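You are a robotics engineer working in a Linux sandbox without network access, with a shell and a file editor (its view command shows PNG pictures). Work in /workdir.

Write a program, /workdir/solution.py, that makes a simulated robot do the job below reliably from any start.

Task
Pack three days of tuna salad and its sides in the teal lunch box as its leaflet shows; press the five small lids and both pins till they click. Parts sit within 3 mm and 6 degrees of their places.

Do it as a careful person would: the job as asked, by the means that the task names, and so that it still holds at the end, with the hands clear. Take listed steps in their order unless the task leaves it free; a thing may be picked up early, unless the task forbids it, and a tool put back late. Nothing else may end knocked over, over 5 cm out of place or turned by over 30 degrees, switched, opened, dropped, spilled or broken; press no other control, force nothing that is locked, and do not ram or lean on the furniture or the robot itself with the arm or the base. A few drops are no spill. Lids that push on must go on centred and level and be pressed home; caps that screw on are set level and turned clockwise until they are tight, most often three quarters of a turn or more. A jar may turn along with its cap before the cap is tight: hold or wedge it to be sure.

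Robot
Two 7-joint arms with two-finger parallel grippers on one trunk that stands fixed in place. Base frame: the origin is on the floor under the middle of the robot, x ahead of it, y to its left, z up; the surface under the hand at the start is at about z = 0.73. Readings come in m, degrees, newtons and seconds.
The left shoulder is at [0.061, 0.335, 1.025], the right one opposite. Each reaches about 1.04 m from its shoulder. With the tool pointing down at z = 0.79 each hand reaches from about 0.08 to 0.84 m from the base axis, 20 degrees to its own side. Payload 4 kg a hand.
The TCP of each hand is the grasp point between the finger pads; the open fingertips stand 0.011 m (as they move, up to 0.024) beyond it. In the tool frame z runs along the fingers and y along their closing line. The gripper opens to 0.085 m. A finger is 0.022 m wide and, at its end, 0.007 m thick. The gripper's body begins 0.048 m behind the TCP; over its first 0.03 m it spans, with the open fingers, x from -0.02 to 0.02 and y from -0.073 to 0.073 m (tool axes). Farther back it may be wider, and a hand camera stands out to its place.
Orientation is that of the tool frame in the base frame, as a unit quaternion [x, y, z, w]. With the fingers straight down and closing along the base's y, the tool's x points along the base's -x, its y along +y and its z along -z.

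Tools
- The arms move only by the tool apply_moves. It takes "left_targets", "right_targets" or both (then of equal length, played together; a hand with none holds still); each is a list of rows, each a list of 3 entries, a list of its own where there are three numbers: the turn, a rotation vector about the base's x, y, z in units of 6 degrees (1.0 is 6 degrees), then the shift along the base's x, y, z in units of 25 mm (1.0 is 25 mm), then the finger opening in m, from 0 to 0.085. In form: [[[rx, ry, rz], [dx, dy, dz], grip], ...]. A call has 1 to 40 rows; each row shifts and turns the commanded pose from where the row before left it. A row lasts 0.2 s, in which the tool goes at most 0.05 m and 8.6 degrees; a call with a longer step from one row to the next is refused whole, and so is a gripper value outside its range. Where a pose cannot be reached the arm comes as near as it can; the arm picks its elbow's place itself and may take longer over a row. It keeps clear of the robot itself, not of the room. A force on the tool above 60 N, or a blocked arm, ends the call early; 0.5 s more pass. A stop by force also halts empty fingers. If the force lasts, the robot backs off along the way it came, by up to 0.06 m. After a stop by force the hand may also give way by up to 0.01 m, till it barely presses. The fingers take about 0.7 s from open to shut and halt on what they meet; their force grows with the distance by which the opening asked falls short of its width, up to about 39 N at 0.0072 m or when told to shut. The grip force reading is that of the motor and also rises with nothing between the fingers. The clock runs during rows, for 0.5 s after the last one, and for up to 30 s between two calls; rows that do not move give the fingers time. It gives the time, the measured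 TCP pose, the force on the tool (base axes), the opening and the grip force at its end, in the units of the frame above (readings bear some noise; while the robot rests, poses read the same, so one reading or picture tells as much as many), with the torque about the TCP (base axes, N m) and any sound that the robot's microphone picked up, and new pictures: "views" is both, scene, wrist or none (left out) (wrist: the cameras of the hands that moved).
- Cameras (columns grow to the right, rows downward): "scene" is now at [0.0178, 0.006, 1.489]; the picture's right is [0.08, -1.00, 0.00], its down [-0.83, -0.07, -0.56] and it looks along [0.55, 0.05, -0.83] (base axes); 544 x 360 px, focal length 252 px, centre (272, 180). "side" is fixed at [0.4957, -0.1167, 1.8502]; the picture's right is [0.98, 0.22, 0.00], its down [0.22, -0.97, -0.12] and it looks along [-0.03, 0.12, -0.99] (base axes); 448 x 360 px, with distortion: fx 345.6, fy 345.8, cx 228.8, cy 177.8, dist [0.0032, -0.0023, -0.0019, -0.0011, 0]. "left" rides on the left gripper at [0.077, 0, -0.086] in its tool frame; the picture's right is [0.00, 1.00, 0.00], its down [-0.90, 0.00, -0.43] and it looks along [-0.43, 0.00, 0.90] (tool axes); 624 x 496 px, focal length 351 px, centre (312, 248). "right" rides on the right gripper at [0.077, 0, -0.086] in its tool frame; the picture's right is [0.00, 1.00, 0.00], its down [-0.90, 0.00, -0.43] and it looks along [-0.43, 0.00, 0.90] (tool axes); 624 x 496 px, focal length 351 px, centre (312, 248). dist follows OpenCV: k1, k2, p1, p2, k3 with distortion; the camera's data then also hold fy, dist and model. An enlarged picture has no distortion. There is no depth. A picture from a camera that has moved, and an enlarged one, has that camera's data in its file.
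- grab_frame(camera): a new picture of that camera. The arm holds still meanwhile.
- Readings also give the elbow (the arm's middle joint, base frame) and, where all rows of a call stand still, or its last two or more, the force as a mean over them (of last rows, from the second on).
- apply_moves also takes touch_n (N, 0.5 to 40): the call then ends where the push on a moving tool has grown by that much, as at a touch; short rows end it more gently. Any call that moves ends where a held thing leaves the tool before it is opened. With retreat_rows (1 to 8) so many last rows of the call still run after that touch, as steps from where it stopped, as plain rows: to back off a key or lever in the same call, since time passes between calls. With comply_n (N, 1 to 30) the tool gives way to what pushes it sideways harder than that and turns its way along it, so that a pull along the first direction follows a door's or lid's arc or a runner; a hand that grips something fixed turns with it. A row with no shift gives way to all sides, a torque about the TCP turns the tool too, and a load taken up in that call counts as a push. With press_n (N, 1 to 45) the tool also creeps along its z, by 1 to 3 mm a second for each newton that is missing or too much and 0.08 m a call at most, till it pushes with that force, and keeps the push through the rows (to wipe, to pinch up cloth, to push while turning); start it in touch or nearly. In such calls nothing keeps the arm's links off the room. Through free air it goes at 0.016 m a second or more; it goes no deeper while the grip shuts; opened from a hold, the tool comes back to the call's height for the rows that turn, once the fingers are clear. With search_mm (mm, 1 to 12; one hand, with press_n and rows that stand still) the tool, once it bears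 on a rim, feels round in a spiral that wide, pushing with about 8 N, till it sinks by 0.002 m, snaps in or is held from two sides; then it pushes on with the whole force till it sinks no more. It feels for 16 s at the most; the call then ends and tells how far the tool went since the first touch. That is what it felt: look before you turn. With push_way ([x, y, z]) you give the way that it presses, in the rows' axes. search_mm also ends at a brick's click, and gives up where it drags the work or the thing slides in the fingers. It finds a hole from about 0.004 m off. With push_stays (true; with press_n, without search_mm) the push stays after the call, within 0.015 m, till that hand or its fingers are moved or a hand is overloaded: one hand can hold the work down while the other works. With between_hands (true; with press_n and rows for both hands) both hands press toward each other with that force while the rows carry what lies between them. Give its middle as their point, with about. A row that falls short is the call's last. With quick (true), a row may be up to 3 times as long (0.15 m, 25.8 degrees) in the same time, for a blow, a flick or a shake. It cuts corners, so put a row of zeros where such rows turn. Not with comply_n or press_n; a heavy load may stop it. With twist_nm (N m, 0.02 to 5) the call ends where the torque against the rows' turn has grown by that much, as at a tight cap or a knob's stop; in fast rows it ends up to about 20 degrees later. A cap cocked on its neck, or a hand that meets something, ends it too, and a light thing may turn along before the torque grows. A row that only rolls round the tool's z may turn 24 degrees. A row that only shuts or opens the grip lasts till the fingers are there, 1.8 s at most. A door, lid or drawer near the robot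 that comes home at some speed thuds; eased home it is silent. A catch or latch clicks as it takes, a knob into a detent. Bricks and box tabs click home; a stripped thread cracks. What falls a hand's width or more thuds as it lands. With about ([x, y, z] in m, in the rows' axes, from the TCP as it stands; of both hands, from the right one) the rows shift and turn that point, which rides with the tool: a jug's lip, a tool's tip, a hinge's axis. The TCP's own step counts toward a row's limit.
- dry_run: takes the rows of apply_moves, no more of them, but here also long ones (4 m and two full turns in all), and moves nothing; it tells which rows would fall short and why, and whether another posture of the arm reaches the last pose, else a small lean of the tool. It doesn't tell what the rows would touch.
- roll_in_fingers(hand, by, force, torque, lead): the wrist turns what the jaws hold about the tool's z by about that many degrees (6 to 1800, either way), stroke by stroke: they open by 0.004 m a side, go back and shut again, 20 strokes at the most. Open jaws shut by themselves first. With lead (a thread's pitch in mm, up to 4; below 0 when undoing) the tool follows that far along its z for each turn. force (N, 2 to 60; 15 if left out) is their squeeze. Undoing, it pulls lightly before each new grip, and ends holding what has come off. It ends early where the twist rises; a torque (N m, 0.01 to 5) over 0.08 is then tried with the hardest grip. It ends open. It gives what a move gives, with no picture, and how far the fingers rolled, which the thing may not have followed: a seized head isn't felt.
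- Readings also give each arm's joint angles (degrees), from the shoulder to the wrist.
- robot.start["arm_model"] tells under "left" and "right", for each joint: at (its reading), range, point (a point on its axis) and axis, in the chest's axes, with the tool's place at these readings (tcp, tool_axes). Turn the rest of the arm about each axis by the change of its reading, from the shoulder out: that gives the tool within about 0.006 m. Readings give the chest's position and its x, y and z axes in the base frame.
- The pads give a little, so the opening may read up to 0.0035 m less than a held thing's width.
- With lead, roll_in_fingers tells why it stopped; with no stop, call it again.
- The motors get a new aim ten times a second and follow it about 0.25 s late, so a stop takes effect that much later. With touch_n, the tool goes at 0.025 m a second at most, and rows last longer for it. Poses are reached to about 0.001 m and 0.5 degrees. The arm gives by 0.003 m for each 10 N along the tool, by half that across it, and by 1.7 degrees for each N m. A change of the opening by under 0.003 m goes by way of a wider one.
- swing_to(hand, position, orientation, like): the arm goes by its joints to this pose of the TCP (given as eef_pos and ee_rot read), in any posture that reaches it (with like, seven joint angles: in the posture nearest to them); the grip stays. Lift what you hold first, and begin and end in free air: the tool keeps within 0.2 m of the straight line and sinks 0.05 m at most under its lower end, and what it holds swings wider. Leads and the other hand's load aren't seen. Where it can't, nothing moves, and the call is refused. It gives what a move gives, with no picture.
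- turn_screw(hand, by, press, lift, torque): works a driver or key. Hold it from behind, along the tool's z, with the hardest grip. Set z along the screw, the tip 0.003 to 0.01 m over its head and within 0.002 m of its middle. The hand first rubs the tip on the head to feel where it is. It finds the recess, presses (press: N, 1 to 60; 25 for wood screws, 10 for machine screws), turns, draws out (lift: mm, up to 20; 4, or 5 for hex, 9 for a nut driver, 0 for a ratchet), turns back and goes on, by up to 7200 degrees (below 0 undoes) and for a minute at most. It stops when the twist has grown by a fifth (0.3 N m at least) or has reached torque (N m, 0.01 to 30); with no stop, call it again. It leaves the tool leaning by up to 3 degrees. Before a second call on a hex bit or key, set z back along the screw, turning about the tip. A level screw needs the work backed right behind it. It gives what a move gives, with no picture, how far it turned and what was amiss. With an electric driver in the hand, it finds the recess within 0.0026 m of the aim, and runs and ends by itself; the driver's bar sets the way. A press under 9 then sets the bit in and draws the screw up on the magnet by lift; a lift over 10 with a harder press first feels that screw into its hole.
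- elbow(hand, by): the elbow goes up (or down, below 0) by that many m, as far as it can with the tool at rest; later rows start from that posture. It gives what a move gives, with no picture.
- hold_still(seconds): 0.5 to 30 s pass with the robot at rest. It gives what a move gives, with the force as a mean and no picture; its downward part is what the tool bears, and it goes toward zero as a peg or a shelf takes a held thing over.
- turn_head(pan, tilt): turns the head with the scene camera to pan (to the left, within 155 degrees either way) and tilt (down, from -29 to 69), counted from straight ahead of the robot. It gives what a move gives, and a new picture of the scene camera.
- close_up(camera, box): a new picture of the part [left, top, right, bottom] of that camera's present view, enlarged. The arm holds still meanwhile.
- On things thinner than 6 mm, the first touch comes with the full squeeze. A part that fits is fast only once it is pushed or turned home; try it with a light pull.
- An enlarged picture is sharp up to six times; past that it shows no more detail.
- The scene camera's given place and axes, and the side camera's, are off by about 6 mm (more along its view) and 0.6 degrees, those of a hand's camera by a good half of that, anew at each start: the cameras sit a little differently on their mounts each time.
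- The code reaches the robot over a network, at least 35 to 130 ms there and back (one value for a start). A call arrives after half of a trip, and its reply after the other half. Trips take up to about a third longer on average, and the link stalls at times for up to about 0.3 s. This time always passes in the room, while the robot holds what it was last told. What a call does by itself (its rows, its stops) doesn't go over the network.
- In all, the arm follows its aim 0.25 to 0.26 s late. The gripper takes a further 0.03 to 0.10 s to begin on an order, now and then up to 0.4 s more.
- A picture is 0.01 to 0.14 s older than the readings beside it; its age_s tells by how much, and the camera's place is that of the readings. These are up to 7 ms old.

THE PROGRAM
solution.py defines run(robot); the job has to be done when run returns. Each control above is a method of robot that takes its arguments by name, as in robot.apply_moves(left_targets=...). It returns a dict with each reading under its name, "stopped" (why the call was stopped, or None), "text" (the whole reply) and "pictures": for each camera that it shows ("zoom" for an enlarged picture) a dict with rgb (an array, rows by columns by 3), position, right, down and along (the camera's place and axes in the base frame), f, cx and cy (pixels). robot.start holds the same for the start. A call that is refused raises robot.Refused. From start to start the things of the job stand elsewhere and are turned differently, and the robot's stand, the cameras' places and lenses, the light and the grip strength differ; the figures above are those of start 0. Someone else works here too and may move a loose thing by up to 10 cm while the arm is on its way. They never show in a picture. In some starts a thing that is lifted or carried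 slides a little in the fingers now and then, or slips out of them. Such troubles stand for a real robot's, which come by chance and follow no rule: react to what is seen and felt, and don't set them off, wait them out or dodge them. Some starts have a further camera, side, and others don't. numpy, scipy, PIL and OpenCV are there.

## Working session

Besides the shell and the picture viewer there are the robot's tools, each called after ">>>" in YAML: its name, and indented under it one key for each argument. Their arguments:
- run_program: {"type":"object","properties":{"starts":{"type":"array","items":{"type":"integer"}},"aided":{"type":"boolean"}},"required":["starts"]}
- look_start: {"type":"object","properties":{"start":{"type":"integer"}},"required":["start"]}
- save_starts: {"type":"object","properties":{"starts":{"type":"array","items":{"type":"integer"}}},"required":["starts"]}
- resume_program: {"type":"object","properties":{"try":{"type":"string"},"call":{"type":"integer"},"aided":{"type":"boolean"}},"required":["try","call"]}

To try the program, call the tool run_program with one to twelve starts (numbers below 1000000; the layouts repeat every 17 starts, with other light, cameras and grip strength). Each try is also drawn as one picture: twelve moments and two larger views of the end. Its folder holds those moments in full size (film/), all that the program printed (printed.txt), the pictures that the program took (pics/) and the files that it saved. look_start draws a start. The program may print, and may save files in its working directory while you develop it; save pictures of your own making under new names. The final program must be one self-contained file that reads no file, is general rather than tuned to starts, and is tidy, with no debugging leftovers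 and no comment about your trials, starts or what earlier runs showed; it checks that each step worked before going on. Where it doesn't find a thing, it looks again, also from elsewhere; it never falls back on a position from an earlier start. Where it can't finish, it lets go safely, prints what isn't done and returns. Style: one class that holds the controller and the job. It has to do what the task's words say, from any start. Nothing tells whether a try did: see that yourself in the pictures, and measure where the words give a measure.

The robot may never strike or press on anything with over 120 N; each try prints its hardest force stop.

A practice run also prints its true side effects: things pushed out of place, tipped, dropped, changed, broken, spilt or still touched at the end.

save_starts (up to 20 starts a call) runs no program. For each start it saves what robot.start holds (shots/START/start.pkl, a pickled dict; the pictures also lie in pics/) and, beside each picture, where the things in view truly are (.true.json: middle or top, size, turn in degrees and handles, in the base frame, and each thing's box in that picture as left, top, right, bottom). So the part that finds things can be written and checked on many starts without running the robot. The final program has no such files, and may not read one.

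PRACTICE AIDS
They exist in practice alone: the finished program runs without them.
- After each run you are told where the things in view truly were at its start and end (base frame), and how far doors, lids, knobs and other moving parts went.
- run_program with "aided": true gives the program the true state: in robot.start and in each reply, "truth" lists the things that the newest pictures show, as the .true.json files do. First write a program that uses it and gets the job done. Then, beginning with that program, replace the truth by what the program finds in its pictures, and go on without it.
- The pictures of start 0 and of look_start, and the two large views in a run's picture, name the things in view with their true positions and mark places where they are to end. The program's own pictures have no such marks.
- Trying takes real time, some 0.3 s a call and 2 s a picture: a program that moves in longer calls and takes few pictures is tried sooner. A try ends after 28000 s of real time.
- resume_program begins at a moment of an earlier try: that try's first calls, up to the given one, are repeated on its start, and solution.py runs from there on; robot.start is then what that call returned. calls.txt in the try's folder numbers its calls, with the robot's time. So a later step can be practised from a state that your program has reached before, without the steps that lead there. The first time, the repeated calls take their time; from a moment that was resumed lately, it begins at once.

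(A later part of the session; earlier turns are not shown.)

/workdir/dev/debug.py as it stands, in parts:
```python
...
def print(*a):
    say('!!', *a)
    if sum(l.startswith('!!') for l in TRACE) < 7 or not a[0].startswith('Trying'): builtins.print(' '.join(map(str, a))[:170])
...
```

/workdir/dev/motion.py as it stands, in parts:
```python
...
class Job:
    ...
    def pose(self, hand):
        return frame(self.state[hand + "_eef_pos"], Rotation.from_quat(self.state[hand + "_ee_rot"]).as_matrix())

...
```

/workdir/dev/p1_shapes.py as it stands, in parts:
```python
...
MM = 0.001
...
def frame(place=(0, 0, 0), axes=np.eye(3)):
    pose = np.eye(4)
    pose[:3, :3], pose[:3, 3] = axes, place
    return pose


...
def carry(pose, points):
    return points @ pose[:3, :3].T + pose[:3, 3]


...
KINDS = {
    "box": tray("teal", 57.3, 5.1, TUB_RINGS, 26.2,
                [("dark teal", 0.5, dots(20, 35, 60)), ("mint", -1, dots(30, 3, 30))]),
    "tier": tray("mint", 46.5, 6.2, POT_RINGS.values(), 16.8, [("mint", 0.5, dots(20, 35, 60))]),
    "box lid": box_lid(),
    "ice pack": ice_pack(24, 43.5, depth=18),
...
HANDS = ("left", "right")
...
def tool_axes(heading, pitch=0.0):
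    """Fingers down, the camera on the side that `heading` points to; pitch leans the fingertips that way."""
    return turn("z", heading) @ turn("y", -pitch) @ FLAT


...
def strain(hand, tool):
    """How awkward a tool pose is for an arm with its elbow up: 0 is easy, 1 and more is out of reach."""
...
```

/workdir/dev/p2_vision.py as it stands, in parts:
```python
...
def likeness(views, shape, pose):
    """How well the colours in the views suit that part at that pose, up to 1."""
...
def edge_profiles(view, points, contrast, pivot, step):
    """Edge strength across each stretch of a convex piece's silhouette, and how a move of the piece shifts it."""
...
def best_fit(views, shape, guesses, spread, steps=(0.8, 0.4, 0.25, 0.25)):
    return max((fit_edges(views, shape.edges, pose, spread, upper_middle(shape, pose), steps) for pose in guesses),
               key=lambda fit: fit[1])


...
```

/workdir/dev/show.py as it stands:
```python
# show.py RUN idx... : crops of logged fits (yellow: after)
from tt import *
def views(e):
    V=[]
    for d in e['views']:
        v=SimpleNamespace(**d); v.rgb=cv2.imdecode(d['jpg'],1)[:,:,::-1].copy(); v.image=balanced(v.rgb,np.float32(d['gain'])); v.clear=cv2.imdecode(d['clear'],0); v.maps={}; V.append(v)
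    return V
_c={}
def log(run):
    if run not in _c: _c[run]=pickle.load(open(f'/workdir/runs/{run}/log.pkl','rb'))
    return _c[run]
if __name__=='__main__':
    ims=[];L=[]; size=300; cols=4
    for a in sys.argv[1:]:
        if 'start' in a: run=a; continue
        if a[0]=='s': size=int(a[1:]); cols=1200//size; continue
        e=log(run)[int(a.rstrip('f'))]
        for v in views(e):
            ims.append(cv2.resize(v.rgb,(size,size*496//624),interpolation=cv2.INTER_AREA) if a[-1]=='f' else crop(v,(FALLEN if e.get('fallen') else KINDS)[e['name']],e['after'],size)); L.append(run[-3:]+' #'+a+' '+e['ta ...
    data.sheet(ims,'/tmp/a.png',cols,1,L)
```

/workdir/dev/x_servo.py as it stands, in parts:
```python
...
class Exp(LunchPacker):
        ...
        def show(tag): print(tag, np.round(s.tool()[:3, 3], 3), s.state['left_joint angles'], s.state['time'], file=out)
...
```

```bash
cd /workdir && W=190 dev/an runs/019_start{3,6,7,11,13,14,15,16} | cut -c1-190; W=150 dev/lg runs/019_start8 | awk '/STEP box lid/,0' | grep -v "call \|carry" | head -70
```

```text
== runs/019_start3
#0 identify 218s ice pack [0.483, 0.234, 0.743] t2 err [-0.3, 0.6, 0.7]; box [0.598, 0.209, 0.742] t0 err [-0.1, -0.3, -0.4]; tier [0.62, 0.483, 0.742] t0 err [0.5, -0.6, 0.2]; box lid [0.44
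STEP ice pack t=54 call 33
   #4 hold ice pack sure 0.85 d [0.2, 0.1, -0.7] rot [-0.1, -0.1, 0.1] err [0.3, 0.9, -2.2]
STEP onion t=444 call 210
   #64 refit onion sure 0.58 like 0.73 d [0.2, -0.7, -0.0] tilt 0.3 err [-0.6, 0.3, 0.0]
STEP celery t=472 call 223
   #65 refit celery sure 0.06 like 0.00 d [-0.5, 0.9, 0.0] tilt 0.1 
!! Trying again: the celery isn't where it was.
#66 identify 6s celery [0.65, -0.06, 0.742] t0 err [0.9, -0.3, 0.2]
   #68 hold celery sure 0.55 WIDE d [-0.8, 0.0, 0.4] rot [0.0, -0.3, 0.0] err [-0.1, 0.1, -0.5]
STEP divider t=567 call 272
   #79 refit divider sure 0.77 like 0.64 d [-1.5, 0.4, 0.6] tilt 0.1 err [-2.1, -0.1, 1.0]
STEP pin t=682 call 334
!! The lunch box is packed and pinned shut.
== runs/019_start6
#0 identify 220s box lid [0.397, 0.5, 0.741] t3 err [0.1, -0.2, -0.0]; ice pack [0.478, 0.183, 0.743] t2 err [-0.5, 0.2, 0.3]; orange lid [0.368, -0.268, 0.736] t13 ; red lid [0.369, -0.139,
STEP ice pack t=54 call 33
   #3 hold ice pack sure 0.90 d [-0.1, -0.1, 2.9] rot [0.1, -0.5, -0.1] err [0.7, 0.7, -3.2]
STEP tub t=139 call 60
   #12 refit tub sure 0.17 like -0.01 d [-0.6, 0.6, 0.1] tilt 0.1 
!! Trying again: the tub isn't where it was.
#13 identify 29s tub [0.785, -0.171, 0.73] t0 err [-0.0, 0.7, 0.5]
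STEP pin t=716 call 333
!! The lunch box is packed and pinned shut.
== runs/019_start7
#0 identify 228s box lid [0.421, 0.551, 0.741] t3 err [0.5, -0.1, -0.1]; ice pack [0.485, 0.221, 0.743] t2 err [-0.3, 0.3, 0.6]; box [0.6, 0.196, 0.742] t0 err [-0.1, 0.1, -0.4]; tier [0.622
STEP ice pack t=53 call 33
    lower False [-0.6, -0.3, 4.5] F [2.5, 0.1, -1.4] clicked False
STEP orange lid t=267 call 117
    lower False [-0.9, 2.2, 5.3] F [0.3, -0.4, -0.3] clicked False
STEP celery t=508 call 235
   #73 refit celery sure 0.58 like 0.94 d [0.7, -1.0, 0.0] tilt 0.5 err [-0.6, -0.4, 0.5]
STEP pin t=690 call 327
!! The lunch box is packed and pinned shut.
== runs/019_start11
#0 identify 212s red lid [0.729, -0.053, 0.736] t19 ; box [0.602, 0.245, 0.742] t0 err [0.2, -0.0, -0.4]; tier [0.624, 0.52, 0.742] t0 err [0.4, 0.2, 0.2]; box lid [0.452, 0.52, 0.742] t0 er
STEP red lid t=361 call 170
   #51 refit mustard sure 0.00 like 0.00 d [0.0, 0.0, 0.0] tilt 0.0 err [0.4, 0.3, 0.1]
STEP pin t=622 call 300
!! The lunch box is packed and pinned shut.
== runs/019_start13
#0 identify 183s orange lid [0.318, -0.087, 0.74] t21 err [-0.2, 0.4, -0.5]; box [0.551, 0.294, 0.742] t0 err [-0.2, -0.3, -0.4]; tier [0.571, 0.568, 0.742] t0 err [-0.5, -0.6, 0.2]; box lid
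STEP orange lid t=272 call 124
   #34 hold orange lid sure 0.89 d [1.8, -0.2, -2.3] rot [-1.3, -7.3, 0.0] err [0.7, 0.0, 0.8]
STEP divider t=524 call 248
   #74 hold divider sure 0.88 d [-0.1, -0.1, 4.9] rot [-0.2, -0.3, -0.1] err [-0.2, -0.6, -0.1]
STEP box lid t=579 call 277
   #84 hold box lid sure 0.93 d [-0.4, 0.1, 6.8] rot [-0.0, -0.3, 0.0] err [-0.1, -0.1, -0.5]
STEP pin t=644 call 310
!! The lunch box is packed and pinned shut.
== runs/019_start14
#0 identify 232s box [0.543, 0.2, 0.742] t0 err [-0.1, 0.1, -0.4]; tier [0.568, 0.475, 0.742] t0 err [0.2, -0.4, 0.2]; box lid [0.397, 0.477, 0.742] t0 err [0.7, -0.3, 0.2]; ice pack [0.429,
STEP ice pack t=56 call 33
   #2 refit ice pack sure 0.19w like -0.35 d [-8.0, 0.7, 0.1] tilt 0.3 
!! Trying again: the ice pack isn't where it was.
#3 identify 61s ice pack [0.443, 0.279, 0.742] t0 err [-0.2, 0.8, -0.2]
STEP tier t=316 call 140
      call 150 row 8 (left hand): the held thing left the tool; the commanded pose is now the measured one | F [0.7, -0.6, -0.4]
   SHORT travel 250.8mm 0.4deg left [0.474, 0.201, 0.869] h89 l0 at [0.498, 0.442, 0.933] h89 l0 strain 0.57 [15.1, 29.8, 44.4, 96.7, -23.0, 62.6, -53.0] w 0.0
!! Trying again: the tier slipped out of the fingers.
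#38 identify 7s tier [0.554, 0.475, 0.742] t0 err [-0.2, -0.1, 0.2]
STEP pin t=734 call 343
!! The lunch box is packed and pinned shut.
== runs/019_start15
#0 identify 271s ice pack [0.489, 0.163, 0.742] t2 err [-0.5, -0.4, 0.1]; mustard [0.734, -0.209, 0.743] t82 err [0.5, 0.1, -1.0]; box [0.604, 0.137, 0.742] t0 err [-0.3, 0.2, -0.4]; tier [0
STEP ice pack t=55 call 33
   #3 refit ice pack sure 0.84w like 0.99 d [1.5, 0.4, -1.9] tilt 2.3 err [0.6, 0.7, -2.2]
   #4 hold ice pack sure 0.79 d [0.3, -0.2, 0.1] rot [0.3, -0.4, -0.3] err [0.4, 1.0, -2.3]
    lower False [0.3, -0.6, 4.3] F [-0.2, 0.3, -1.2] clicked False
   #6 hold ice pack sure 0.70 d [-0.6, 0.0, 1.4] rot [-0.1, 0.3, 0.2] err [0.0, 1.2, -4.5]
   #9 refit ice pack sure 0.65 like 0.99 d [0.6, -1.3, 0.0] tilt 2.2 err [-0.2, -0.4, -4.2]
STEP orange lid t=270 call 118
   #33 refit orange lid sure 0.08w like 0.29 d [2.4, -7.5, 3.3] tilt 0.8 
!! Trying again: the orange lid isn't where it was.
#34 identify 3s orange lid [0.429, -0.425, 0.73] t0 
STEP celery t=600 call 264
   #74 hold celery sure 0.58 d [0.2, -0.0, 0.6] rot [-0.0, -0.5, -0.0] err [-0.0, 0.3, 0.2]
   #77 refit celery sure 0.52 like 0.98 d [-0.0, -0.0, 0.0] tilt 0.5 err [0.2, 0.2, -0.1]
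STEP pin t=784 call 356
!! The lunch box is packed and pinned shut.
== runs/019_start16
#0 identify 370s tub MISSING; box [0.552, 0.195, 0.742] t0 err [-0.1, 0.4, -0.4]; tier [0.574, 0.47, 0.742] t0 err [-0.1, 0.5, 0.2]; box lid [0.383, 0.525, 0.742] t0 err [-0.2, 0.2, 0.2]; ic
#1 identify 14s tub [0.315, -0.209, 0.74] t24 err [-0.6, 0.4, 0.9]
STEP pin t=750 call 349
!! The lunch box is packed and pinned shut.
   #94 refit tier sure 0.88 like 0.77 d [0.7, -0.2, -0.5] tilt 0.2 err [-0.0, -0.6, -0.4]
  plan box lid left [0.489, 0.382, 0.784] h-90 l0 -> [0.679, 0.127, 0.877] h-87 l0 FINAL (0.0s) t=739
   #95 refit box lid sure 0.51w like 0.77 d [-10.4, 2.1, 0.5] tilt 0.0 
   #96 refit box lid sure 0.51 like 0.77 d [-0.1, -0.8, 0.3] tilt 0.1 err [-0.5, 29.2, 0.2]
    width 0.0138 20.8
   #97 hold box lid sure 0.84 d [0.2, -0.0, -0.3] rot [0.2, 0.1, 0.0] err [-1.7, 28.9, 0.3]
    lower False [0.6, -0.2, 5.5] F [-0.1, -0.4, -1.0] clicked False
   #98 hold box lid sure 0.84 d [0.1, -0.1, 0.0] rot [-0.2, -0.6, -0.0] err [-1.6, 28.9, 0.4]
    lower False [-0.5, 0.4, 6.1] F [0.6, -0.9, -1.0] clicked False
   #99 hold box lid sure 0.81 d [0.1, -0.0, -0.0] rot [-0.0, -0.3, -0.0] err [-1.3, 29.1, 0.5]
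    lower False [-0.3, 0.5, 6.4] F [-0.2, -0.2, -0.3] clicked False
   #100 hold box lid sure 0.83 d [0.3, 0.0, 0.0] rot [0.0, -0.1, -0.0] err [-1.1, 28.4, -0.5]
    lower False [0.5, 0.1, 5.7] F [1.3, 0.0, 0.0] clicked False
   #101 hold box lid sure 0.83 d [0.4, 0.0, -0.0] rot [0.2, -0.4, -0.0] err [-1.7, 28.4, 0.4]
    lower False [-0.2, 0.0, 5.2] F [0.2, 0.1, -1.3] clicked False
   #102 hold box lid sure 0.83 d [0.2, 0.0, -0.0] rot [-0.1, -1.3, 0.0] err [-1.9, 28.7, 0.9]
    lower False [-0.5, 0.2, 5.4] F [-0.9, 0.6, -0.7] clicked False
   #103 hold box lid sure 0.84 d [0.2, -0.0, -0.1] rot [-0.1, -0.7, 0.0] err [-1.8, 29.1, 0.6]
    lower False [0.8, -0.7, 6.7] F [-0.8, -0.7, -0.6] clicked False
   #104 hold box lid sure 0.82 d [0.2, -0.0, -0.0] rot [0.0, -0.1, 0.0] err [-1.6, 28.7, -0.5]
    lower False [0.8, 1.1, 6.4] F [0.7, 0.3, -0.2] clicked False
   #105 hold box lid sure 0.83 d [0.0, 0.0, 0.0] rot [-0.0, -0.4, -0.0] err [-0.8, 29.2, 0.3]
    lower False [0.3, -0.6, 6.8] F [0.1, 0.4, -0.7] clicked False
   #106 hold box lid sure 0.84 d [0.3, 0.0, -0.0] rot [0.0, -0.0, 0.0] err [-1.0, 28.4, 0.1]
    lower False [-0.2, 0.1, 6.7] F [0.8, 0.3, 0.0] clicked False
   #107 hold box lid sure 0.84 d [-0.1, 0.0, 0.0] rot [0.0, -0.4, -0.0] err [-1.4, 28.7, 0.3]
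!! Trying again: the box lid doesn't go into its place.
  plan box lid left [0.677, 0.132, 0.904] h-87 l4 -> [0.679, 0.129, 0.876] h-87 l4 FINAL (0.1s) t=819
   #108 hold box lid sure 0.84 d [0.0, -0.0, 0.0] rot [-0.0, 0.0, 0.0] err [-1.3, 28.9, 0.3]
    lower False [-0.3, 0.2, 5.2] F [0.4, 0.3, -2.0] clicked False
   #109 hold box lid sure 0.84 d [0.4, 0.0, 0.0] rot [-0.1, -1.2, 0.0] err [-1.3, 28.5, 1.2]
    lower False [0.4, 0.2, 6.1] F [-0.3, -0.6, 0.9] clicked False
   #110 hold box lid sure 0.85 d [0.1, -0.0, -0.1] rot [-0.0, -0.2, 0.0] err [-1.1, 28.6, 0.4]
    lower False [0.9, -0.4, 6.8] F [-0.1, -1.1, 0.2] clicked False
   #111 hold box lid sure 0.84 d [0.4, 0.0, 0.1] rot [0.0, -0.0, -0.0] err [-1.5, 28.5, -0.1]
    lower False [0.8, -0.1, 4.6] F [-0.7, -0.4, 0.0] clicked False
   #112 hold box lid sure 0.84 d [0.4, 0.0, 0.0] rot [0.0, -1.4, -0.0] err [-1.7, 28.4, 1.2]
    lower False [0.2, 0.0, 4.5] F [0.6, 0.3, 0.3] clicked False
   #113 hold box lid sure 0.85 d [3.0, -0.0, 0.2] rot [-0.0, -1.5, -0.0] err [-1.6, 26.5, 1.0]
    lower False [-0.6, -0.4, 4.5] F [0.4, 0.1, 0.7] clicked False
   #114 hold box lid sure 0.85 d [0.6, 0.0, 0.1] rot [0.0, -1.5, 0.0] err [-1.4, 26.2, 0.3]
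    lower False [0.2, -0.2, 6.9] F [0.6, 0.9, -0.5] clicked False
   #115 hold box lid sure 0.86 d [0.1, 0.0, -0.1] rot [-0.0, -0.1, 0.0] err [-1.1, 26.3, -0.2]
    lower False [0.8, 0.1, 6.2] F [1.2, 0.9, 0.7] clicked False
   #116 hold box lid sure 0.86 d [0.0, 0.0, -0.0] rot [-0.0, -0.4, 0.0] err [-1.0, 26.0, -0.4]
    lower False [-0.1, -0.2, 6.7] F [-0.4, -0.2, 0.5] clicked False
   #117 hold box lid sure 0.85 d [1.2, -0.0, 0.2] rot [-0.0, -0.2, 0.0] err [-0.9, 25.0, -0.4]
    lower False [-0.2, 0.1, 6.6] F [-0.2, -0.1, -0.7] clicked False
   #118 hold box lid sure 0.86 d [0.1, -0.0, 0.1] rot [0.0, -0.0, -0.0] err [-0.8, 25.1, 0.4]
!! Trying again: the box lid doesn't go into its place.
  plan box lid left [0.676, 0.137, 0.903] h-87 l11 -> [0.678, 0.136, 0.876] h-87 l11 FINAL (0.1s) t=893
   #119 hold box lid sure 0.86 d [-0.1, -0.0, -0.1] rot [0.0, -0.1, 0.0] err [-1.3, 25.0, -0.3]
    lower False [-0.1, 0.7, 5.9] F [-0.2, -0.1, -1.7] clicked False
   #120 hold box lid sure 0.87 d [0.8, -0.0, 0.1] rot [-0.1, -1.2, 0.1] err [-1.2, 24.8, 0.6]
    lower False [0.6, 0.1, 5.7] F [-0.9, 0.1, -1.8] clicked False
   #121 hold box lid sure 0.86 d [2.0, 0.0, 0.4] rot [0.0, -0.8, -0.1] err [-1.7, 23.1, -0.0]
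    lower False [-0.8, 0.1, 5.9] F [-1.0, -0.3, 0.1] clicked False
   #122 hold box lid sure 0.86 d [0.4, 0.0, 0.0] rot [0.0, -0.2, -0.0] err [-0.9, 22.6, -0.4]
    lower False [0.4, -0.4, 5.6] F [1.2, 0.1, -0.5] clicked False
   #123 hold box lid sure 0.83 d [1.5, 0.1, 0.3] rot [0.3, -1.0, -0.1] err [-1.5, 21.5, 0.5]
    lower False [0.4, 0.3, 6.4] F [0.2, -0.1, 1.2] clicked False
   #124 hold box lid sure 0.90 d [0.5, 0.0, 0.1] rot [0.0, -0.2, -0.0] err [-0.7, 20.4, 0.3]
    lower False [-0.4, 0.8, 5.2] F [-0.5, 0.0, -0.8] clicked False
   #125 hold box lid sure 0.91 d [0.6, -0.0, 0.2] rot [-0.1, -1.3, -0.0] err [-1.0, 21.3, 0.6]
    lower False [-0.7, -0.4, 6.5] F [-1.3, -0.2, 1.1] clicked False
   #126 hold box lid sure 0.91 d [0.5, -0.0, 0.0] rot [-0.0, -0.1, 0.0] err [-1.3, 20.6, 0.2]
    lower False [0.3, 0.2, 6.7] F [0.0, 0.8, 0.1] clicked False
   #127 hold box lid sure 0.91 d [0.3, -0.0, -0.0] rot [0.0, -0.1, 0.0] err [-0.5, 20.5, 0.5]
    lower False [0.5, -0.4, 6.7] F [0.9, 0.5, -0.1] clicked False
   #128 hold box lid sure 0.91 d [0.2, 0.0, 0.0] rot [-0.0, -0.1, -0.0] err [-0.7, 19.6, -0.4]
```

```bash
cd /workdir/dev && export OMP_NUM_THREADS=1 && cat > t24.py <<'E'
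from show import *
import glob,os
for r in sorted(glob.glob('/workdir/runs/01[89]_*'))+sorted(glob.glob('/workdir/runs/02*')):
    run=os.path.basename(r)
    if sys.argv[1:] and not any(a in run for a in sys.argv[1:]): continue
    try: L=log(run)
    except Exception as e: continue
    prev=None
    for i,e in enumerate(L):
        if e['tag']=='survey' and prev is not None:
            for k,((n,p),(n0,p0,*_)) in enumerate(zip(e['after'],prev)):
                if p is not None and p0 is not None and norm(p[:3,3]-p0[:3,3])>0.012 and p0[2,3]<0.75:
                    me=carry(p,KINDS[n].body)[:,:2]
                    gaps=sorted((KDTree(carry(q,KINDS[m].body)[:,:2]).query(me)[0].min(),m) for j,(m,q) in enumerate(e['after']) if j!=k)
                    print(run,i,n,p0[:3,3].round(3),'d',((p-p0)[:3,3]*1000).round(),'%.0f'%(norm((p-p0)[:2,3])*1000),[(round(g*1000),m) for g,m in gaps[:2]])
        if e['tag']=='survey': prev=e['after']
    _c=None; import show; show._c.clear()
E
python3 t24.py
```

```text
018_start0 3 ice pack [0.487 0.12  0.742] d [-23.   5. -11.] 24 [(14, 'divider'), (39, 'crackers')]
018_start1 3 ice pack [0.438 0.22  0.742] d [-7. 62.  0.] 62 [(9, 'box lid'), (37, 'divider')]
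018_start1 46 tier [0.574 0.47  0.742] d [ -22. -276.   52.] 277 [(0, 'box'), (5, 'orange lid')]
018_start1 46 ice pack [0.431 0.282 0.742] d [159. -88.   5.] 182 [(16, 'mayonnaise'), (17, 'tier')]
018_start1 46 orange lid [ 0.521 -0.08   0.742] d [  8. 274.  40.] 274 [(1, 'mayonnaise'), (1, 'tub')]
018_start1 46 orange lid [ 0.419 -0.292  0.73 ] d [109. 423.  53.] 437 [(1, 'mayonnaise'), (1, 'tub')]
018_start1 46 orange lid [0.573 0.002 0.742] d [-44. 256.  40.] 259 [(0, 'mustard'), (1, 'tub')]
018_start1 46 tub [ 0.507 -0.158  0.742] d [ 22. 352.   5.] 353 [(1, 'mayonnaise'), (1, 'orange lid')]
018_start1 46 tub [ 0.68  -0.066  0.737] d [-151.  324.   10.] 358 [(0, 'mustard'), (1, 'orange lid')]
018_start1 46 tub [ 0.536 -0.27   0.73 ] d [ -8. 402.  18.] 402 [(0, 'mayonnaise'), (1, 'orange lid')]
018_start1 46 mustard [ 0.317 -0.231  0.73 ] d [204. 491.  69.] 532 [(0, 'tub'), (0, 'orange lid')]
018_start1 46 mayonnaise [ 0.431 -0.133  0.742] d [114. 290.  58.] 312 [(0, 'tub'), (1, 'tub')]
018_start13 8 ice pack [0.437 0.318 0.742] d [151. -25.   4.] 153 [(19, 'box'), (81, 'tier')]
018_start13 40 tier [0.572 0.569 0.742] d [13. 28.  0.] 31 [(54, 'box lid'), (71, 'box')]
018_start13 40 orange lid [ 0.428 -0.019  0.742] d [ 99. 375.  40.] 388 [(1, 'tub'), (5, 'orange lid')]
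018_start13 40 orange lid [ 0.318 -0.087  0.74 ] d [210. 317.  42.] 380 [(1, 'tub'), (3, 'orange lid')]
018_start13 40 orange lid [ 0.511 -0.068  0.742] d [ 16. 360.  40.] 360 [(1, 'tub'), (3, 'orange lid')]
018_start13 40 tub [ 0.689 -0.067  0.73 ] d [-161.  298.   17.] 339 [(1, 'orange lid'), (5, 'orange lid')]
018_start13 40 tub [0.564 0.04  0.742] d [-37. 316.   5.] 318 [(1, 'orange lid'), (8, 'orange lid')]
018_start13 40 tub [0.691 0.008 0.73 ] d [-164.  284.   17.] 328 [(1, 'orange lid'), (5, 'orange lid')]
018_start13 201 tier [0.585 0.597 0.742] d [ -27. -303.   52.] 305 [(0, 'box'), (1, 'divider')]
018_start13 201 divider [0.379 0.326 0.746] d [177.   2.  64.] 177 [(0, 'orange lid'), (0, 'box')]
018_start13 201 red lid [ 0.542 -0.172  0.73 ] d [-13. 532.  99.] 532 [(0, 'orange lid'), (0, 'tub')]
018_start13 201 red lid [ 0.458 -0.198  0.73 ] d [132. 557.  99.] 572 [(0, 'ice pack'), (1, 'mayonnaise')]
018_start13 201 onion [ 0.387 -0.164  0.73 ] d [139. 391.  70.] 415 [(0, 'orange lid'), (0, 'tub')]
018_start13 201 celery [ 0.583 -0.096  0.742] d [  5. 323.  58.] 323 [(0, 'ice pack'), (7, 'orange lid')]
018_start13 201 mustard [0.425 0.089 0.742] d [103. 271.  58.] 290 [(0, 'tub'), (0, 'orange lid')]
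018_start13 201 mayonnaise [0.486 0.096 0.742] d [104. 262.  58.] 282 [(0, 'ice pack'), (1, 'red lid')]
018_start2 52 tier [0.633 0.434 0.742] d [ -31. -339.   52.] 341 [(0, 'box'), (5, 'orange lid')]
018_start2 52 ice pack [0.488 0.12  0.742] d [151. -24.   4.] 153 [(18, 'tier'), (18, 'box')]
018_start2 52 orange lid [ 0.731 -0.241  0.736] d [-154.  337.   46.] 370 [(1, 'tub'), (4, 'orange lid')]
018_start2 52 orange lid [ 0.56  -0.178  0.742] d [ 18. 336.  39.] 336 [(0, 'mustard'), (1, 'tub')]
018_start2 52 orange lid [ 0.56  -0.266  0.742] d [ 18. 297.  40.] 298 [(1, 'tub'), (5, 'box')]
018_start2 52 tub [ 0.652 -0.178  0.742] d [-75. 273.   5.] 283 [(1, 'orange lid'), (7, 'orange lid')]
018_start2 52 tub [ 0.652 -0.266  0.742] d [-74. 297.   5.] 306 [(1, 'orange lid'), (7, 'box')]
018_start2 52 tub [ 0.628 -0.087  0.742] d [-50. 245.   4.] 250 [(0, 'mustard'), (1, 'orange lid')]
018_start2 52 mustard [ 0.473 -0.094  0.742] d [ 98. 255.  58.] 273 [(0, 'orange lid'), (0, 'tub')]
018_start2 52 mayonnaise [ 0.593 -0.378  0.73 ] d [-44. -51.   0.] 67 [(52, 'celery'), (138, 'red lid')]
018_start2 84 divider [0.43  0.125 0.746] d [166.   3.  54.] 167 [(0, 'orange lid'), (0, 'box')]
018_start2 84 red lid [ 0.367 -0.206  0.74 ] d [203. 366.  89.] 419 [(0, 'tub'), (0, 'orange lid')]
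018_start2 84 red lid [ 0.387 -0.359  0.73 ] d [245. 520.  99.] 575 [(0, 'ice pack'), (1, 'mayonnaise')]
018_start2 84 onion [ 0.729 -0.323  0.73 ] d [-159.  353.   70.] 387 [(0, 'tub'), (1, 'orange lid')]
018_start2 84 celery [ 0.491 -0.364  0.73 ] d [141. 393.  70.] 417 [(0, 'ice pack'), (8, 'orange lid')]
018_start2 84 mayonnaise [ 0.549 -0.428  0.73 ] d [ 82. 589.  71.] 595 [(0, 'ice pack'), (1, 'red lid')]
018_start4 8 ice pack [0.538 0.12  0.742] d [152. -25.   5.] 154 [(18, 'box'), (79, 'mayonnaise')]
018_start4 8 tub [ 0.699 -0.148  0.742] d [  6. -54.   0.] 54 [(11, 'onion'), (38, 'tub')]
018_start9 34 ice pack [0.488 0.22  0.742] d [152. -26.   5.] 154 [(17, 'box'), (20, 'orange lid')]
018_start9 34 orange lid [ 0.512 -0.277  0.73 ] d [-82. -44.   0.] 93 [(16, 'celery'), (93, 'red lid')]
018_start9 34 orange lid [0.56  0.01  0.742] d [ 18. 247.  40.] 248 [(1, 'tub'), (3, 'orange lid')]
018_start9 34 orange lid [ 0.502 -0.132  0.742] d [ 76. 328.  40.] 336 [(1, 'tub'), (3, 'orange lid')]
018_start9 34 tub [ 0.704 -0.089  0.742] d [-126.  346.    5.] 368 [(1, 'orange lid'), (5, 'orange lid')]
018_start9 34 tub [ 0.652 -0.166  0.742] d [-74. 362.   5.] 369 [(1, 'orange lid'), (5, 'orange lid')]
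018_start9 34 tub [ 0.625 -0.253  0.73 ] d [-47. 386.  17.] 388 [(7, 'orange lid'), (9, 'box')]
018_start9 78 tier [0.624 0.47  0.742] d [ -22. -275.   52.] 276 [(0, 'box'), (6, 'orange lid')]
018_start9 78 orange lid [ 0.43 -0.32  0.73] d [149. 452.  52.] 476 [(0, 'onion'), (1, 'tub')]
018_start9 78 red lid [ 0.37  -0.191  0.741] d [264. 451.  87.] 523 [(1, 'ice pack'), (1, 'mayonnaise')]
018_start9 78 red lid [ 0.46  -0.032  0.742] d [111. 293.  86.] 313 [(0, 'tub'), (0, 'orange lid')]
018_start9 78 onion [ 0.588 -0.07   0.742] d [-17. 199.  57.] 199 [(0, 'tub'), (0, 'orange lid')]
018_start9 78 celery [ 0.409 -0.239  0.743] d [224. 368.  57.] 431 [(0, 'ice pack'), (7, 'orange lid')]
018_start9 78 mustard [ 0.733 -0.222  0.73 ] d [-162.  483.   70.] 509 [(0, 'tub'), (0, 'orange lid')]
018_start9 78 mayonnaise [0.482 0.023 0.742] d [152. 238.  58.] 282 [(0, 'ice pack'), (1, 'red lid')]
019_start10 18 ice pack [0.388 0.27  0.742] d [152. -25.   5.] 154 [(18, 'box'), (23, 'tub')]
019_start10 18 tub [0.54  0.068 0.742] d [-62. 241.   6.] 249 [(8, 'box'), (11, 'tub')]
019_start10 18 tub [ 0.471 -0.021  0.742] d [  7. 265.   5.] 265 [(11, 'tub'), (17, 'box')]
019_start10 18 tub [ 0.632 -0.021  0.737] d [ 43. -56.  -7.] 71 [(27, 'orange lid'), (162, 'orange lid')]
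019_start12 3 ice pack [0.438 0.17  0.742] d [20. 22.  0.] 30 [(10, 'box'), (48, 'box lid')]
019_start14 3 ice pack [0.429 0.227 0.742] d [14. 52.  0.] 54 [(18, 'box lid'), (18, 'box')]
019_start14 38 tier [0.568 0.475 0.742] d [-14.   0.   0.] 14 [(12, 'box lid'), (36, 'box')]
019_start14 38 ice pack [0.443 0.279 0.742] d [137. -80.   5.] 159 [(19, 'box'), (20, 'orange lid')]
019_start14 38 orange lid [ 0.469 -0.067  0.742] d [ 50. 266.  40.] 271 [(1, 'tub'), (4, 'orange lid')]
019_start14 38 orange lid [0.499 0.016 0.742] d [ 21. 247.  40.] 248 [(1, 'tub'), (4, 'orange lid')]
019_start14 38 orange lid [ 0.496 -0.16   0.742] d [ 22. 297.  40.] 298 [(1, 'tub'), (4, 'orange lid')]
019_start14 38 tub [ 0.314 -0.159  0.742] d [205. 296.   5.] 360 [(1, 'orange lid'), (6, 'orange lid')]
019_start14 38 tub [ 0.624 -0.063  0.742] d [-105.  262.    5.] 283 [(1, 'orange lid'), (6, 'orange lid')]
019_start14 38 tub [0.591 0.014 0.742] d [-71. 248.   5.] 258 [(1, 'orange lid'), (7, 'orange lid')]
019_start15 34 ice pack [0.489 0.163 0.742] d [153. -27.   5.] 156 [(18, 'box'), (20, 'orange lid')]
019_start15 34 orange lid [ 0.569 -0.05   0.742] d [ 12. 249.  40.] 249 [(1, 'tub'), (4, 'orange lid')]
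019_start15 34 orange lid [ 0.397 -0.151  0.742] d [184. 288.  40.] 342 [(1, 'tub'), (4, 'orange lid')]
019_start15 34 orange lid [ 0.442 -0.348  0.73 ] d [-12. -77.   0.] 78 [(130, 'red lid'), (152, 'red lid')]
019_start15 34 tub [ 0.741 -0.137  0.73 ] d [-160.  274.   17.] 318 [(1, 'orange lid'), (6, 'orange lid')]
019_start15 34 tub [ 0.479 -0.08   0.742] d [102. 279.   5.] 297 [(1, 'orange lid'), (6, 'orange lid')]
019_start15 34 tub [ 0.58  -0.165  0.742] d [  0. 239.   5.] 239 [(6, 'orange lid'), (8, 'box')]
019_start3 66 tier [0.62  0.483 0.742] d [ -21. -275.   52.] 275 [(0, 'box'), (5, 'orange lid')]
019_start3 66 ice pack [0.483 0.234 0.743] d [153. -26.   3.] 155 [(0, 'red lid'), (1, 'mayonnaise')]
019_start3 66 orange lid [ 0.583 -0.163  0.742] d [ -8. 370.  39.] 370 [(0, 'tub'), (2, 'orange lid')]
019_start3 66 orange lid [0.556 0.023 0.742] d [ 18. 247.  39.] 247 [(0, 'mustard'), (0, 'red lid')]
019_start3 66 orange lid [ 0.493 -0.297  0.73 ] d [ 83. 443.  51.] 451 [(0, 'onion'), (1, 'tub')]
019_start3 66 red lid [ 0.371 -0.174  0.742] d [259. 449.  87.] 518 [(0, 'ice pack'), (1, 'mayonnaise')]
019_start3 66 red lid [ 0.407 -0.065  0.742] d [161. 340.  86.] 376 [(0, 'tub'), (0, 'orange lid')]
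019_start3 66 tub [0.648 0.024 0.742] d [-75. 247.   4.] 258 [(0, 'mustard'), (0, 'red lid')]
019_start3 66 tub [ 0.749 -0.157  0.73 ] d [-174.  303.   16.] 349 [(0, 'onion'), (1, 'orange lid')]
019_start3 66 tub [ 0.649 -0.064  0.742] d [-75. 274.   4.] 284 [(0, 'orange lid'), (5, 'orange lid')]
019_start3 66 mustard [ 0.579 -0.06   0.742] d [-11. 334.  58.] 335 [(0, 'tub'), (0, 'orange lid')]
019_start3 66 mayonnaise [ 0.468 -0.184  0.742] d [162. 459.  58.] 487 [(1, 'ice pack'), (1, 'red lid')]
019_start3 66 onion [ 0.407 -0.251  0.73 ] d [160. 393.  70.] 425 [(0, 'tub'), (0, 'orange lid')]
019_start3 66 celery [ 0.67  -0.147  0.742] d [-20.  87.   0.] 89 [(139, 'box'), (140, 'tier')]
019_start5 3 ice pack [0.525 0.177 0.742] d [20. 94.  0.] 96 [(11, 'box lid'), (11, 'box')]
019_start6 13 ice pack [0.478 0.183 0.743] d [153. -21.   4.] 154 [(18, 'box'), (22, 'tub')]
019_start6 13 tub [ 0.744 -0.117  0.73 ] d [ 41. -55.   0.] 68 [(103, 'onion'), (113, 'mustard')]
019_start6 13 tub [ 0.648 -0.022  0.742] d [-80. 246.   5.] 259 [(8, 'box'), (22, 'ice pack')]
```

```bash
cd /workdir/dev && export OMP_NUM_THREADS=1 && sed -i "s/if e\['tag'\]=='survey' and prev is not None:/if e['tag']=='survey' and prev is not None:\n            lost=[k for k,_ in e['before']]/; s/if p is not None and p0 is not None and/if k in lost and p is not None and p0 is not None and/" t24.py && cat > t25.py <<'E'
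from tt import *
for hand in HANDS:
  for pos in ((0.29,0.275,0.795),(0.33,0.275,0.795),(0.502,0.278,0.849),(0.502,0.212,0.849)):
    for h in ((90,-90) if pos[0]<0.4 else (0,180)):
        print(hand,pos,h,[round(float(max(strain(hand,t),strain(hand,t@frame((0,0,-0.045))))),2) for p in (-45,-33,-20,-10,0,10,20,33,45) for t in [frame(pos,tool_axes(h,p))]])
E
python3 t25.py; grep -n "plan" ../runs/019_start10/trace.txt | cut -c1-150 | head -3; grep -h "plan divider" ../runs/019_start{14,16,13}/trace.txt | cut -c1-150
```

```text
left (0.29, 0.275, 0.795) 90 [1.0, 1.0, 1.0, 1.0, 1.0, 1.0, 1.34, 1.48, 1.55]
left (0.29, 0.275, 0.795) -90 [0.0, 0.0, 0.23, 1.0, 1.0, 1.0, 1.0, 1.0, 1.58]
left (0.33, 0.275, 0.795) 90 [0.0, 0.0, 1.0, 1.0, 0.87, 0.99, 1.24, 1.41, 1.49]
left (0.33, 0.275, 0.795) -90 [0.0, 0.0, 0.08, 0.54, 0.87, 1.0, 1.01, 1.5, 1.62]
left (0.502, 0.278, 0.849) 0 [1.68, 0.4, 0.0, 0.0, 0.0, 0.29, 1.12, 1.46, 1.0]
left (0.502, 0.278, 0.849) 180 [1.0, 1.6, 1.61, 1.66, 1.71, 1.74, 1.77, 1.79, 1.81]
left (0.502, 0.212, 0.849) 0 [1.82, 0.49, 0.0, 0.0, 0.0, 0.2, 0.95, 1.19, 1.0]
left (0.502, 0.212, 0.849) 180 [1.0, 1.6, 1.6, 1.6, 1.6, 1.6, 1.6, 1.6, 1.82]
right (0.29, 0.275, 0.795) 90 [1.0, 1.0, 1.0, 0.87, 0.0, 0.0, 0.22, 0.96, 1.24]
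right (0.29, 0.275, 0.795) -90 [0.79, 0.96, 1.13, 1.3, 1.38, 1.41, 1.0, 1.0, 1.0]
right (0.33, 0.275, 0.795) 90 [1.0, 1.0, 1.0, 1.0, 0.0, 0.0, 0.06, 0.79, 1.11]
right (0.33, 0.275, 0.795) -90 [0.62, 0.79, 1.08, 1.25, 1.33, 1.36, 1.0, 1.0, 1.0]
right (0.502, 0.278, 0.849) 0 [1.0, 1.0, 1.0, 1.0, 1.0, 1.0, 0.6, 0.17, 0.44]
right (0.502, 0.278, 0.849) 180 [4.91, 4.72, 4.5, 1.0, 1.0, 1.0, 1.0, 1.0, 1.0]
right (0.502, 0.212, 0.849) 0 [1.0, 1.0, 1.0, 1.0, 1.0, 0.07, 0.0, 0.26, 0.58]
right (0.502, 0.212, 0.849) 180 [4.83, 4.63, 4.39, 4.21, 4.04, 1.0, 1.0, 1.0, 1.0]
4:  plan ice pack left [0.388, 0.27, 0.792] h-90 l0 -> [0.54, 0.245, 0.797] h-90 l0 FINAL (0.3s) t=49
16:  plan tub left [0.54, 0.068, 0.787] h-99 l0 -> [0.478, 0.308, 0.792] h-54 l0 FINAL (2.1s) t=107
28:  plan tub left [0.471, -0.021, 0.787] h-108 l0 -> [0.478, 0.245, 0.792] h-45 l0 FINAL (2.9s) t=131
  plan divider left [0.331, 0.233, 0.796] h89 l0 -> [0.544, 0.232, 0.849] h-1 l0 FINAL (0.1s) t=581
  plan divider left [0.371, 0.232, 0.796] h-91 l0 -> [0.543, 0.166, 0.849] h-1 l0 FINAL (0.1s) t=615
  plan divider left [0.38, 0.225, 0.795] h-90 l0 -> [0.553, 0.228, 0.849] h-0 l0 FINAL (0.1s) t=588
  plan divider right [0.34, 0.222, 0.795] h90 l10 -> [0.55, 0.163, 0.849] h0 l10 FINAL (0.1s) t=619
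  plan divider left [0.379, 0.323, 0.796] h90 l0 -> [0.55, 0.327, 0.849] h0 l0 FINAL (0.1s) t=492
  plan divider left [0.339, 0.323, 0.796] h90 l0 -> [0.55, 0.261, 0.849] h0 l0 FINAL (0.1s) t=524
```

```bash
cd /workdir/dev && export OMP_NUM_THREADS=1 && cat > t26.py <<'E'
# per-direction share of found edges on logged refits, and with the pose shifted along its length
from show import *
import show,glob,os,collections
def share(V,shape,pose):
    f=[edge_profiles(v,carry(pose,p),c,pose[:3,3],0.25*MM) for v in V for p,c in shape.edges]
    edge,lever=np.vstack([e for e,_ in f]),np.vstack([l for _,l in f])
    b,m,a=edge[:,:-2],edge[:,1:-1],edge[:,2:]; peak=(m>b)&(m>=a)
    place=np.arange(-14,15)+peak*(a-b)/(2*np.maximum(2*m-a-b,1e-6))
    w=(peak*m**2/(m**2+16)*np.exp(-.5*(place/1.5)**2)).max(1)
    l=(lever[:,:3]@pose[:3,:2]*0.25*MM)**2
    return w.mean(),(w@l)/(l.sum(0)+1e-9),l.sum(0)
R=collections.defaultdict(list)
for r in sorted(glob.glob('/workdir/runs/019_*')):
    run=os.path.basename(r); show._c.clear(); seen=set()
    for i,e in enumerate(log(run)):
        if e['tag']=='refit' and e['name'] in('ice pack','crackers','box lid','tier') and e['name'] not in seen and e['sure']>0.45:
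            if e['name']=='tier' and e['after'][2,3]>0.76: continue
            seen.add(e['name']); V=views(e); sh=KINDS[e['name']]; s=share(V,sh,e['after']); out='%s #%d %.2f y %.2f n%.0f like %.2f |'%(run[-3:],i,s[0],s[1][1],s[2][1],likeness(V,sh,e['after']))
            for d in(-.03,.03):
                p,su=best_fit(V,sh,[e['after']@frame((0,d,0))],(3,3,2,1,1,2)); s=share(V,sh,p); out+=' %.2f y %.2f n%.0f like %.2f |'%(su,s[1][1],s[2][1],likeness(V,sh,p))
            R[e['name']].append(out)
for k in R: print(k); print('\n'.join(R[k]))
E
python3 t26.py
```

```text
ice pack
t10 #2 0.85 y 0.58 n20 like 0.99 | 0.65 y 0.01 n14 like 0.75 | 0.63 y 0.08 n8 like 0.77 |
t11 #2 0.81 y 0.71 n32 like 0.95 | 0.67 y 0.03 n3 like 0.71 | 0.56 y 0.03 n9 like 0.73 |
t12 #4 0.86 y 0.88 n9 like 0.99 | 0.61 y 0.03 n11 like 0.73 | 0.57 y 0.08 n14 like 0.69 |
t13 #2 0.90 y 0.82 n11 like 0.88 | 0.71 y 0.05 n2 like 0.62 | 0.61 y 0.04 n9 like 0.66 |
t14 #4 0.84 y 0.91 n30 like 0.99 | 0.66 y 0.04 n2 like 0.72 | 0.55 y 0.04 n8 like 0.77 |
t15 #2 0.67 y 0.47 n26 like 0.99 | 0.57 y 0.01 n14 like 0.74 | 0.53 y 0.02 n7 like 0.79 |
t16 #3 0.90 y 0.75 n11 like 0.99 | 0.72 y 0.04 n2 like 0.74 | 0.57 y 0.08 n8 like 0.75 |
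rt3 #2 0.81 y 0.70 n30 like 0.99 | 0.61 y 0.01 n14 like 0.75 | 0.57 y 0.03 n8 like 0.77 |
rt5 #4 0.88 y 0.85 n30 like 0.99 | 0.68 y 0.05 n2 like 0.73 | 0.61 y 0.07 n8 like 0.77 |
rt6 #2 0.79 y 0.83 n28 like 0.98 | 0.69 y 0.07 n13 like 0.73 | 0.65 y 0.03 n9 like 0.77 |
rt7 #2 0.76 y 0.75 n12 like 0.99 | 0.67 y 0.04 n2 like 0.75 | 0.57 y 0.04 n10 like 0.79 |
rt8 #2 0.91 y 0.91 n27 like 0.99 | 0.64 y 0.01 n13 like 0.75 | 0.60 y 0.03 n8 like 0.78 |
tier
t10 #37 0.81 y 0.91 n88 like 0.99 | 0.51 y 0.27 n28 like 0.94 | 0.44 y 0.16 n117 like 0.77 |
t11 #35 0.93 y 0.94 n96 like 0.99 | 0.63 y 0.36 n29 like 0.91 | 0.42 y 0.20 n125 like 0.78 |
t13 #38 0.91 y 0.90 n30 like 0.99 | 0.50 y 0.21 n121 like 0.73 | 0.60 y 0.30 n25 like 0.86 |
t14 #37 0.88 y 0.95 n89 like 0.99 | 0.60 y 0.38 n25 like 0.97 | 0.50 y 0.23 n117 like 0.78 |
t15 #40 0.76 y 0.77 n90 like 0.99 | 0.49 y 0.28 n27 like 0.95 | 0.39 y 0.15 n119 like 0.77 |
t16 #36 0.85 y 0.86 n32 like 0.97 | 0.48 y 0.22 n131 like 0.75 | 0.58 y 0.35 n26 like 0.95 |
rt3 #39 0.76 y 0.94 n93 like 0.99 | 0.42 y 0.21 n28 like 0.87 | 0.33 y 0.11 n128 like 0.62 |
rt5 #37 0.89 y 0.88 n152 like 0.99 | 0.64 y 0.32 n27 like 0.96 | 0.48 y 0.15 n121 like 0.76 |
rt6 #37 0.80 y 0.95 n31 like 0.93 | 0.38 y 0.13 n125 like 0.61 | 0.52 y 0.32 n25 like 0.93 |
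rt7 #40 0.82 y 0.82 n33 like 0.99 | 0.40 y 0.11 n127 like 0.77 | 0.54 y 0.26 n26 like 0.95 |
rt8 #44 0.91 y 0.90 n146 like 0.99 | 0.57 y 0.40 n26 like 0.95 | 0.55 y 0.24 n123 like 0.79 |
crackers
t11 #74 0.79 y 0.88 n26 like 0.77 | 0.52 y 0.48 n32 like -0.23 | 0.40 y 0.25 n17 like -0.84 |
t13 #77 0.83 y 0.91 n26 like 0.98 | 0.47 y 0.36 n15 like -0.39 | 0.52 y 0.49 n34 like -0.15 |
t14 #79 0.84 y 0.93 n25 like 0.98 | 0.45 y 0.34 n15 like -0.72 | 0.52 y 0.51 n34 like -0.14 |
t15 #86 0.76 y 0.88 n25 like 0.84 | 0.49 y 0.42 n33 like -0.19 | 0.39 y 0.27 n16 like -0.34 |
t16 #78 0.84 y 0.93 n27 like 0.98 | 0.39 y 0.31 n16 like -0.52 | 0.54 y 0.57 n34 like -0.17 |
rt3 #80 0.79 y 0.93 n26 like 0.87 | 0.33 y 0.20 n17 like -0.42 | 0.50 y 0.47 n33 like -0.13 |
rt6 #79 0.79 y 0.92 n27 like 0.80 | 0.37 y 0.20 n15 like -0.35 | 0.50 y 0.38 n34 like -0.26 |
rt7 #82 0.79 y 0.92 n28 like 0.98 | 0.37 y 0.19 n16 like -0.66 | 0.50 y 0.49 n33 like -0.13 |
rt8 #89 0.87 y 0.97 n23 like 0.95 | 0.44 y 0.29 n15 like -0.34 | 0.51 y 0.41 n33 like -0.11 |
box lid
t11 #80 0.90 y 0.72 n61 like 0.91 | 0.45 y 0.09 n73 like 0.60 | 0.65 y 0.09 n15 like 0.78 |
t13 #83 0.88 y 0.65 n13 like 0.95 | 0.43 y 0.08 n70 like 0.59 | 0.62 y 0.12 n19 like 0.77 |
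t14 #85 0.89 y 0.74 n13 like 0.93 | 0.43 y 0.08 n69 like 0.60 | 0.63 y 0.09 n16 like 0.78 |
t15 #92 0.80 y 0.59 n14 like 0.95 | 0.58 y 0.06 n17 like 0.76 | 0.39 y 0.04 n72 like 0.62 |
t16 #84 0.88 y 0.80 n11 like 0.95 | 0.61 y 0.07 n18 like 0.78 | 0.44 y 0.08 n74 like 0.59 |
rt3 #86 0.82 y 0.75 n83 like 0.94 | 0.40 y 0.06 n70 like 0.61 | 0.60 y 0.09 n14 like 0.78 |
rt6 #85 0.85 y 0.83 n79 like 0.94 | 0.41 y 0.06 n68 like 0.60 | 0.59 y 0.09 n16 like 0.77 |
rt7 #88 0.84 y 0.64 n14 like 0.94 | 0.41 y 0.06 n76 like 0.60 | 0.60 y 0.09 n19 like 0.77 |
rt8 #95 0.49 y 0.05 n77 like 0.77 | 0.90 y 0.74 n15 like 0.95 | 0.45 y 0.17 n64 like 0.34 |
```

```bash
cd /workdir/dev && export OMP_NUM_THREADS=1 && cat > t26.py <<'E'
# weakest-direction share on logged refits and holds
from show import *
import show,glob,os,collections
def share(V,shape,pose):
    f=[edge_profiles(v,carry(pose,p),c,pose[:3,3],0.25*MM) for v in V for p,c in shape.edges]
    edge,lever=np.vstack([e for e,_ in f]),np.vstack([l for _,l in f])
    if len(edge)<12: return 0,0
    b,m,a=edge[:,:-2],edge[:,1:-1],edge[:,2:]; peak=(m>b)&(m>=a)
    place=np.arange(-14,15)+peak*(a-b)/(2*np.maximum(2*m-a-b,1e-6))
    w=(peak*m**2/(m**2+16)*np.exp(-.5*(place/1.5)**2)).max(1)
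    l=lever[:,:2]; k=0.005*np.sum(l*l)*np.eye(2)
    return w.mean(),np.linalg.eigvals(np.linalg.solve(l.T@l+k,l.T@(l*w[:,None])+k*w.mean())).real.min()
R=collections.defaultdict(list)
for r in sorted(glob.glob('/workdir/runs/019_*')):
    run=os.path.basename(r); show._c.clear()
    for i,e in enumerate(log(run)):
        if e['tag'] in('refit','hold') and e['sure']>0.45:
            R[e['tag'],e['name']].append((*share(views(e),KINDS[e['name']],e['after']),run[-3:],i))
for k in sorted(R):
    a=np.array([x[:2] for x in R[k]]); print(k,len(a),'mean',np.percentile(a[:,0],[0,10,50]).round(2),'weakest',np.percentile(a[:,1],[0,10,50]).round(2),[(r,i) for m,w,r,i in sorted(R[k],key=lambda x:x[1])[:3] if w<0.4])
E
python3 t26.py
```

```text
('hold', 'box lid') 62 mean [0.8  0.82 0.88] weakest [0.15 0.23 0.32] [('rt8', 123), ('rt8', 115), ('rt8', 109)]
('hold', 'celery') 10 mean [0.53 0.56 0.69] weakest [0.47 0.51 0.66] []
('hold', 'crackers') 9 mean [0.85 0.87 0.89] weakest [0.84 0.85 0.89] []
('hold', 'divider') 18 mean [0.77 0.79 0.87] weakest [0.38 0.57 0.59] [('rt7', 75)]
('hold', 'ice pack') 13 mean [0.61 0.73 0.81] weakest [0.48 0.61 0.77] []
('hold', 'mayonnaise') 11 mean [0.66 0.72 0.8 ] weakest [0.63 0.65 0.73] []
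('hold', 'mustard') 13 mean [0.72 0.77 0.81] weakest [0.66 0.73 0.78] []
('hold', 'onion') 11 mean [0.62 0.67 0.77] weakest [0.58 0.62 0.75] []
('hold', 'orange lid') 36 mean [0.83 0.85 0.87] weakest [0.76 0.78 0.82] []
('hold', 'pin') 18 mean [0.62 0.65 0.72] weakest [0.55 0.59 0.64] []
('hold', 'red lid') 26 mean [0.8  0.8  0.87] weakest [0.73 0.75 0.84] []
('hold', 'tier') 11 mean [0.74 0.8  0.85] weakest [0.7  0.75 0.82] []
('hold', 'tub') 36 mean [0.64 0.68 0.82] weakest [0.54 0.63 0.79] []
('refit', 'box') 136 mean [0.74 0.81 0.88] weakest [0.63 0.75 0.83] []
('refit', 'box lid') 37 mean [0.49 0.79 0.86] weakest [0.05 0.65 0.78] [('rt8', 95), ('rt8', 96)]
('refit', 'celery') 20 mean [0.51 0.62 0.76] weakest [0.47 0.56 0.72] []
('refit', 'crackers') 18 mean [0.75 0.78 0.82] weakest [0.67 0.72 0.77] []
('refit', 'divider') 36 mean [0.77 0.79 0.85] weakest [0.26 0.43 0.54] [('rt7', 81), ('rt3', 79), ('t15', 85)]
('refit', 'ice pack') 31 mean [0.54 0.67 0.83] weakest [0.47 0.53 0.77] []
('refit', 'mayonnaise') 33 mean [0.71 0.76 0.83] weakest [0.67 0.76 0.82] []
('refit', 'mustard') 37 mean [0.67 0.72 0.83] weakest [0.61 0.69 0.81] []
('refit', 'onion') 22 mean [0.59 0.67 0.75] weakest [0.56 0.6  0.72] []
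('refit', 'orange lid') 37 mean [0.7  0.76 0.85] weakest [0.62 0.7  0.8 ] []
('refit', 'pin') 18 mean [0.64 0.64 0.7 ] weakest [0.63 0.65 0.7 ] []
('refit', 'red lid') 30 mean [0.67 0.75 0.86] weakest [0.61 0.7  0.83] []
('refit', 'tier') 174 mean [0.61 0.74 0.86] weakest [0.45 0.66 0.79] []
('refit', 'tub') 106 mean [0.63 0.71 0.82] weakest [0.6  0.68 0.8 ] []
```

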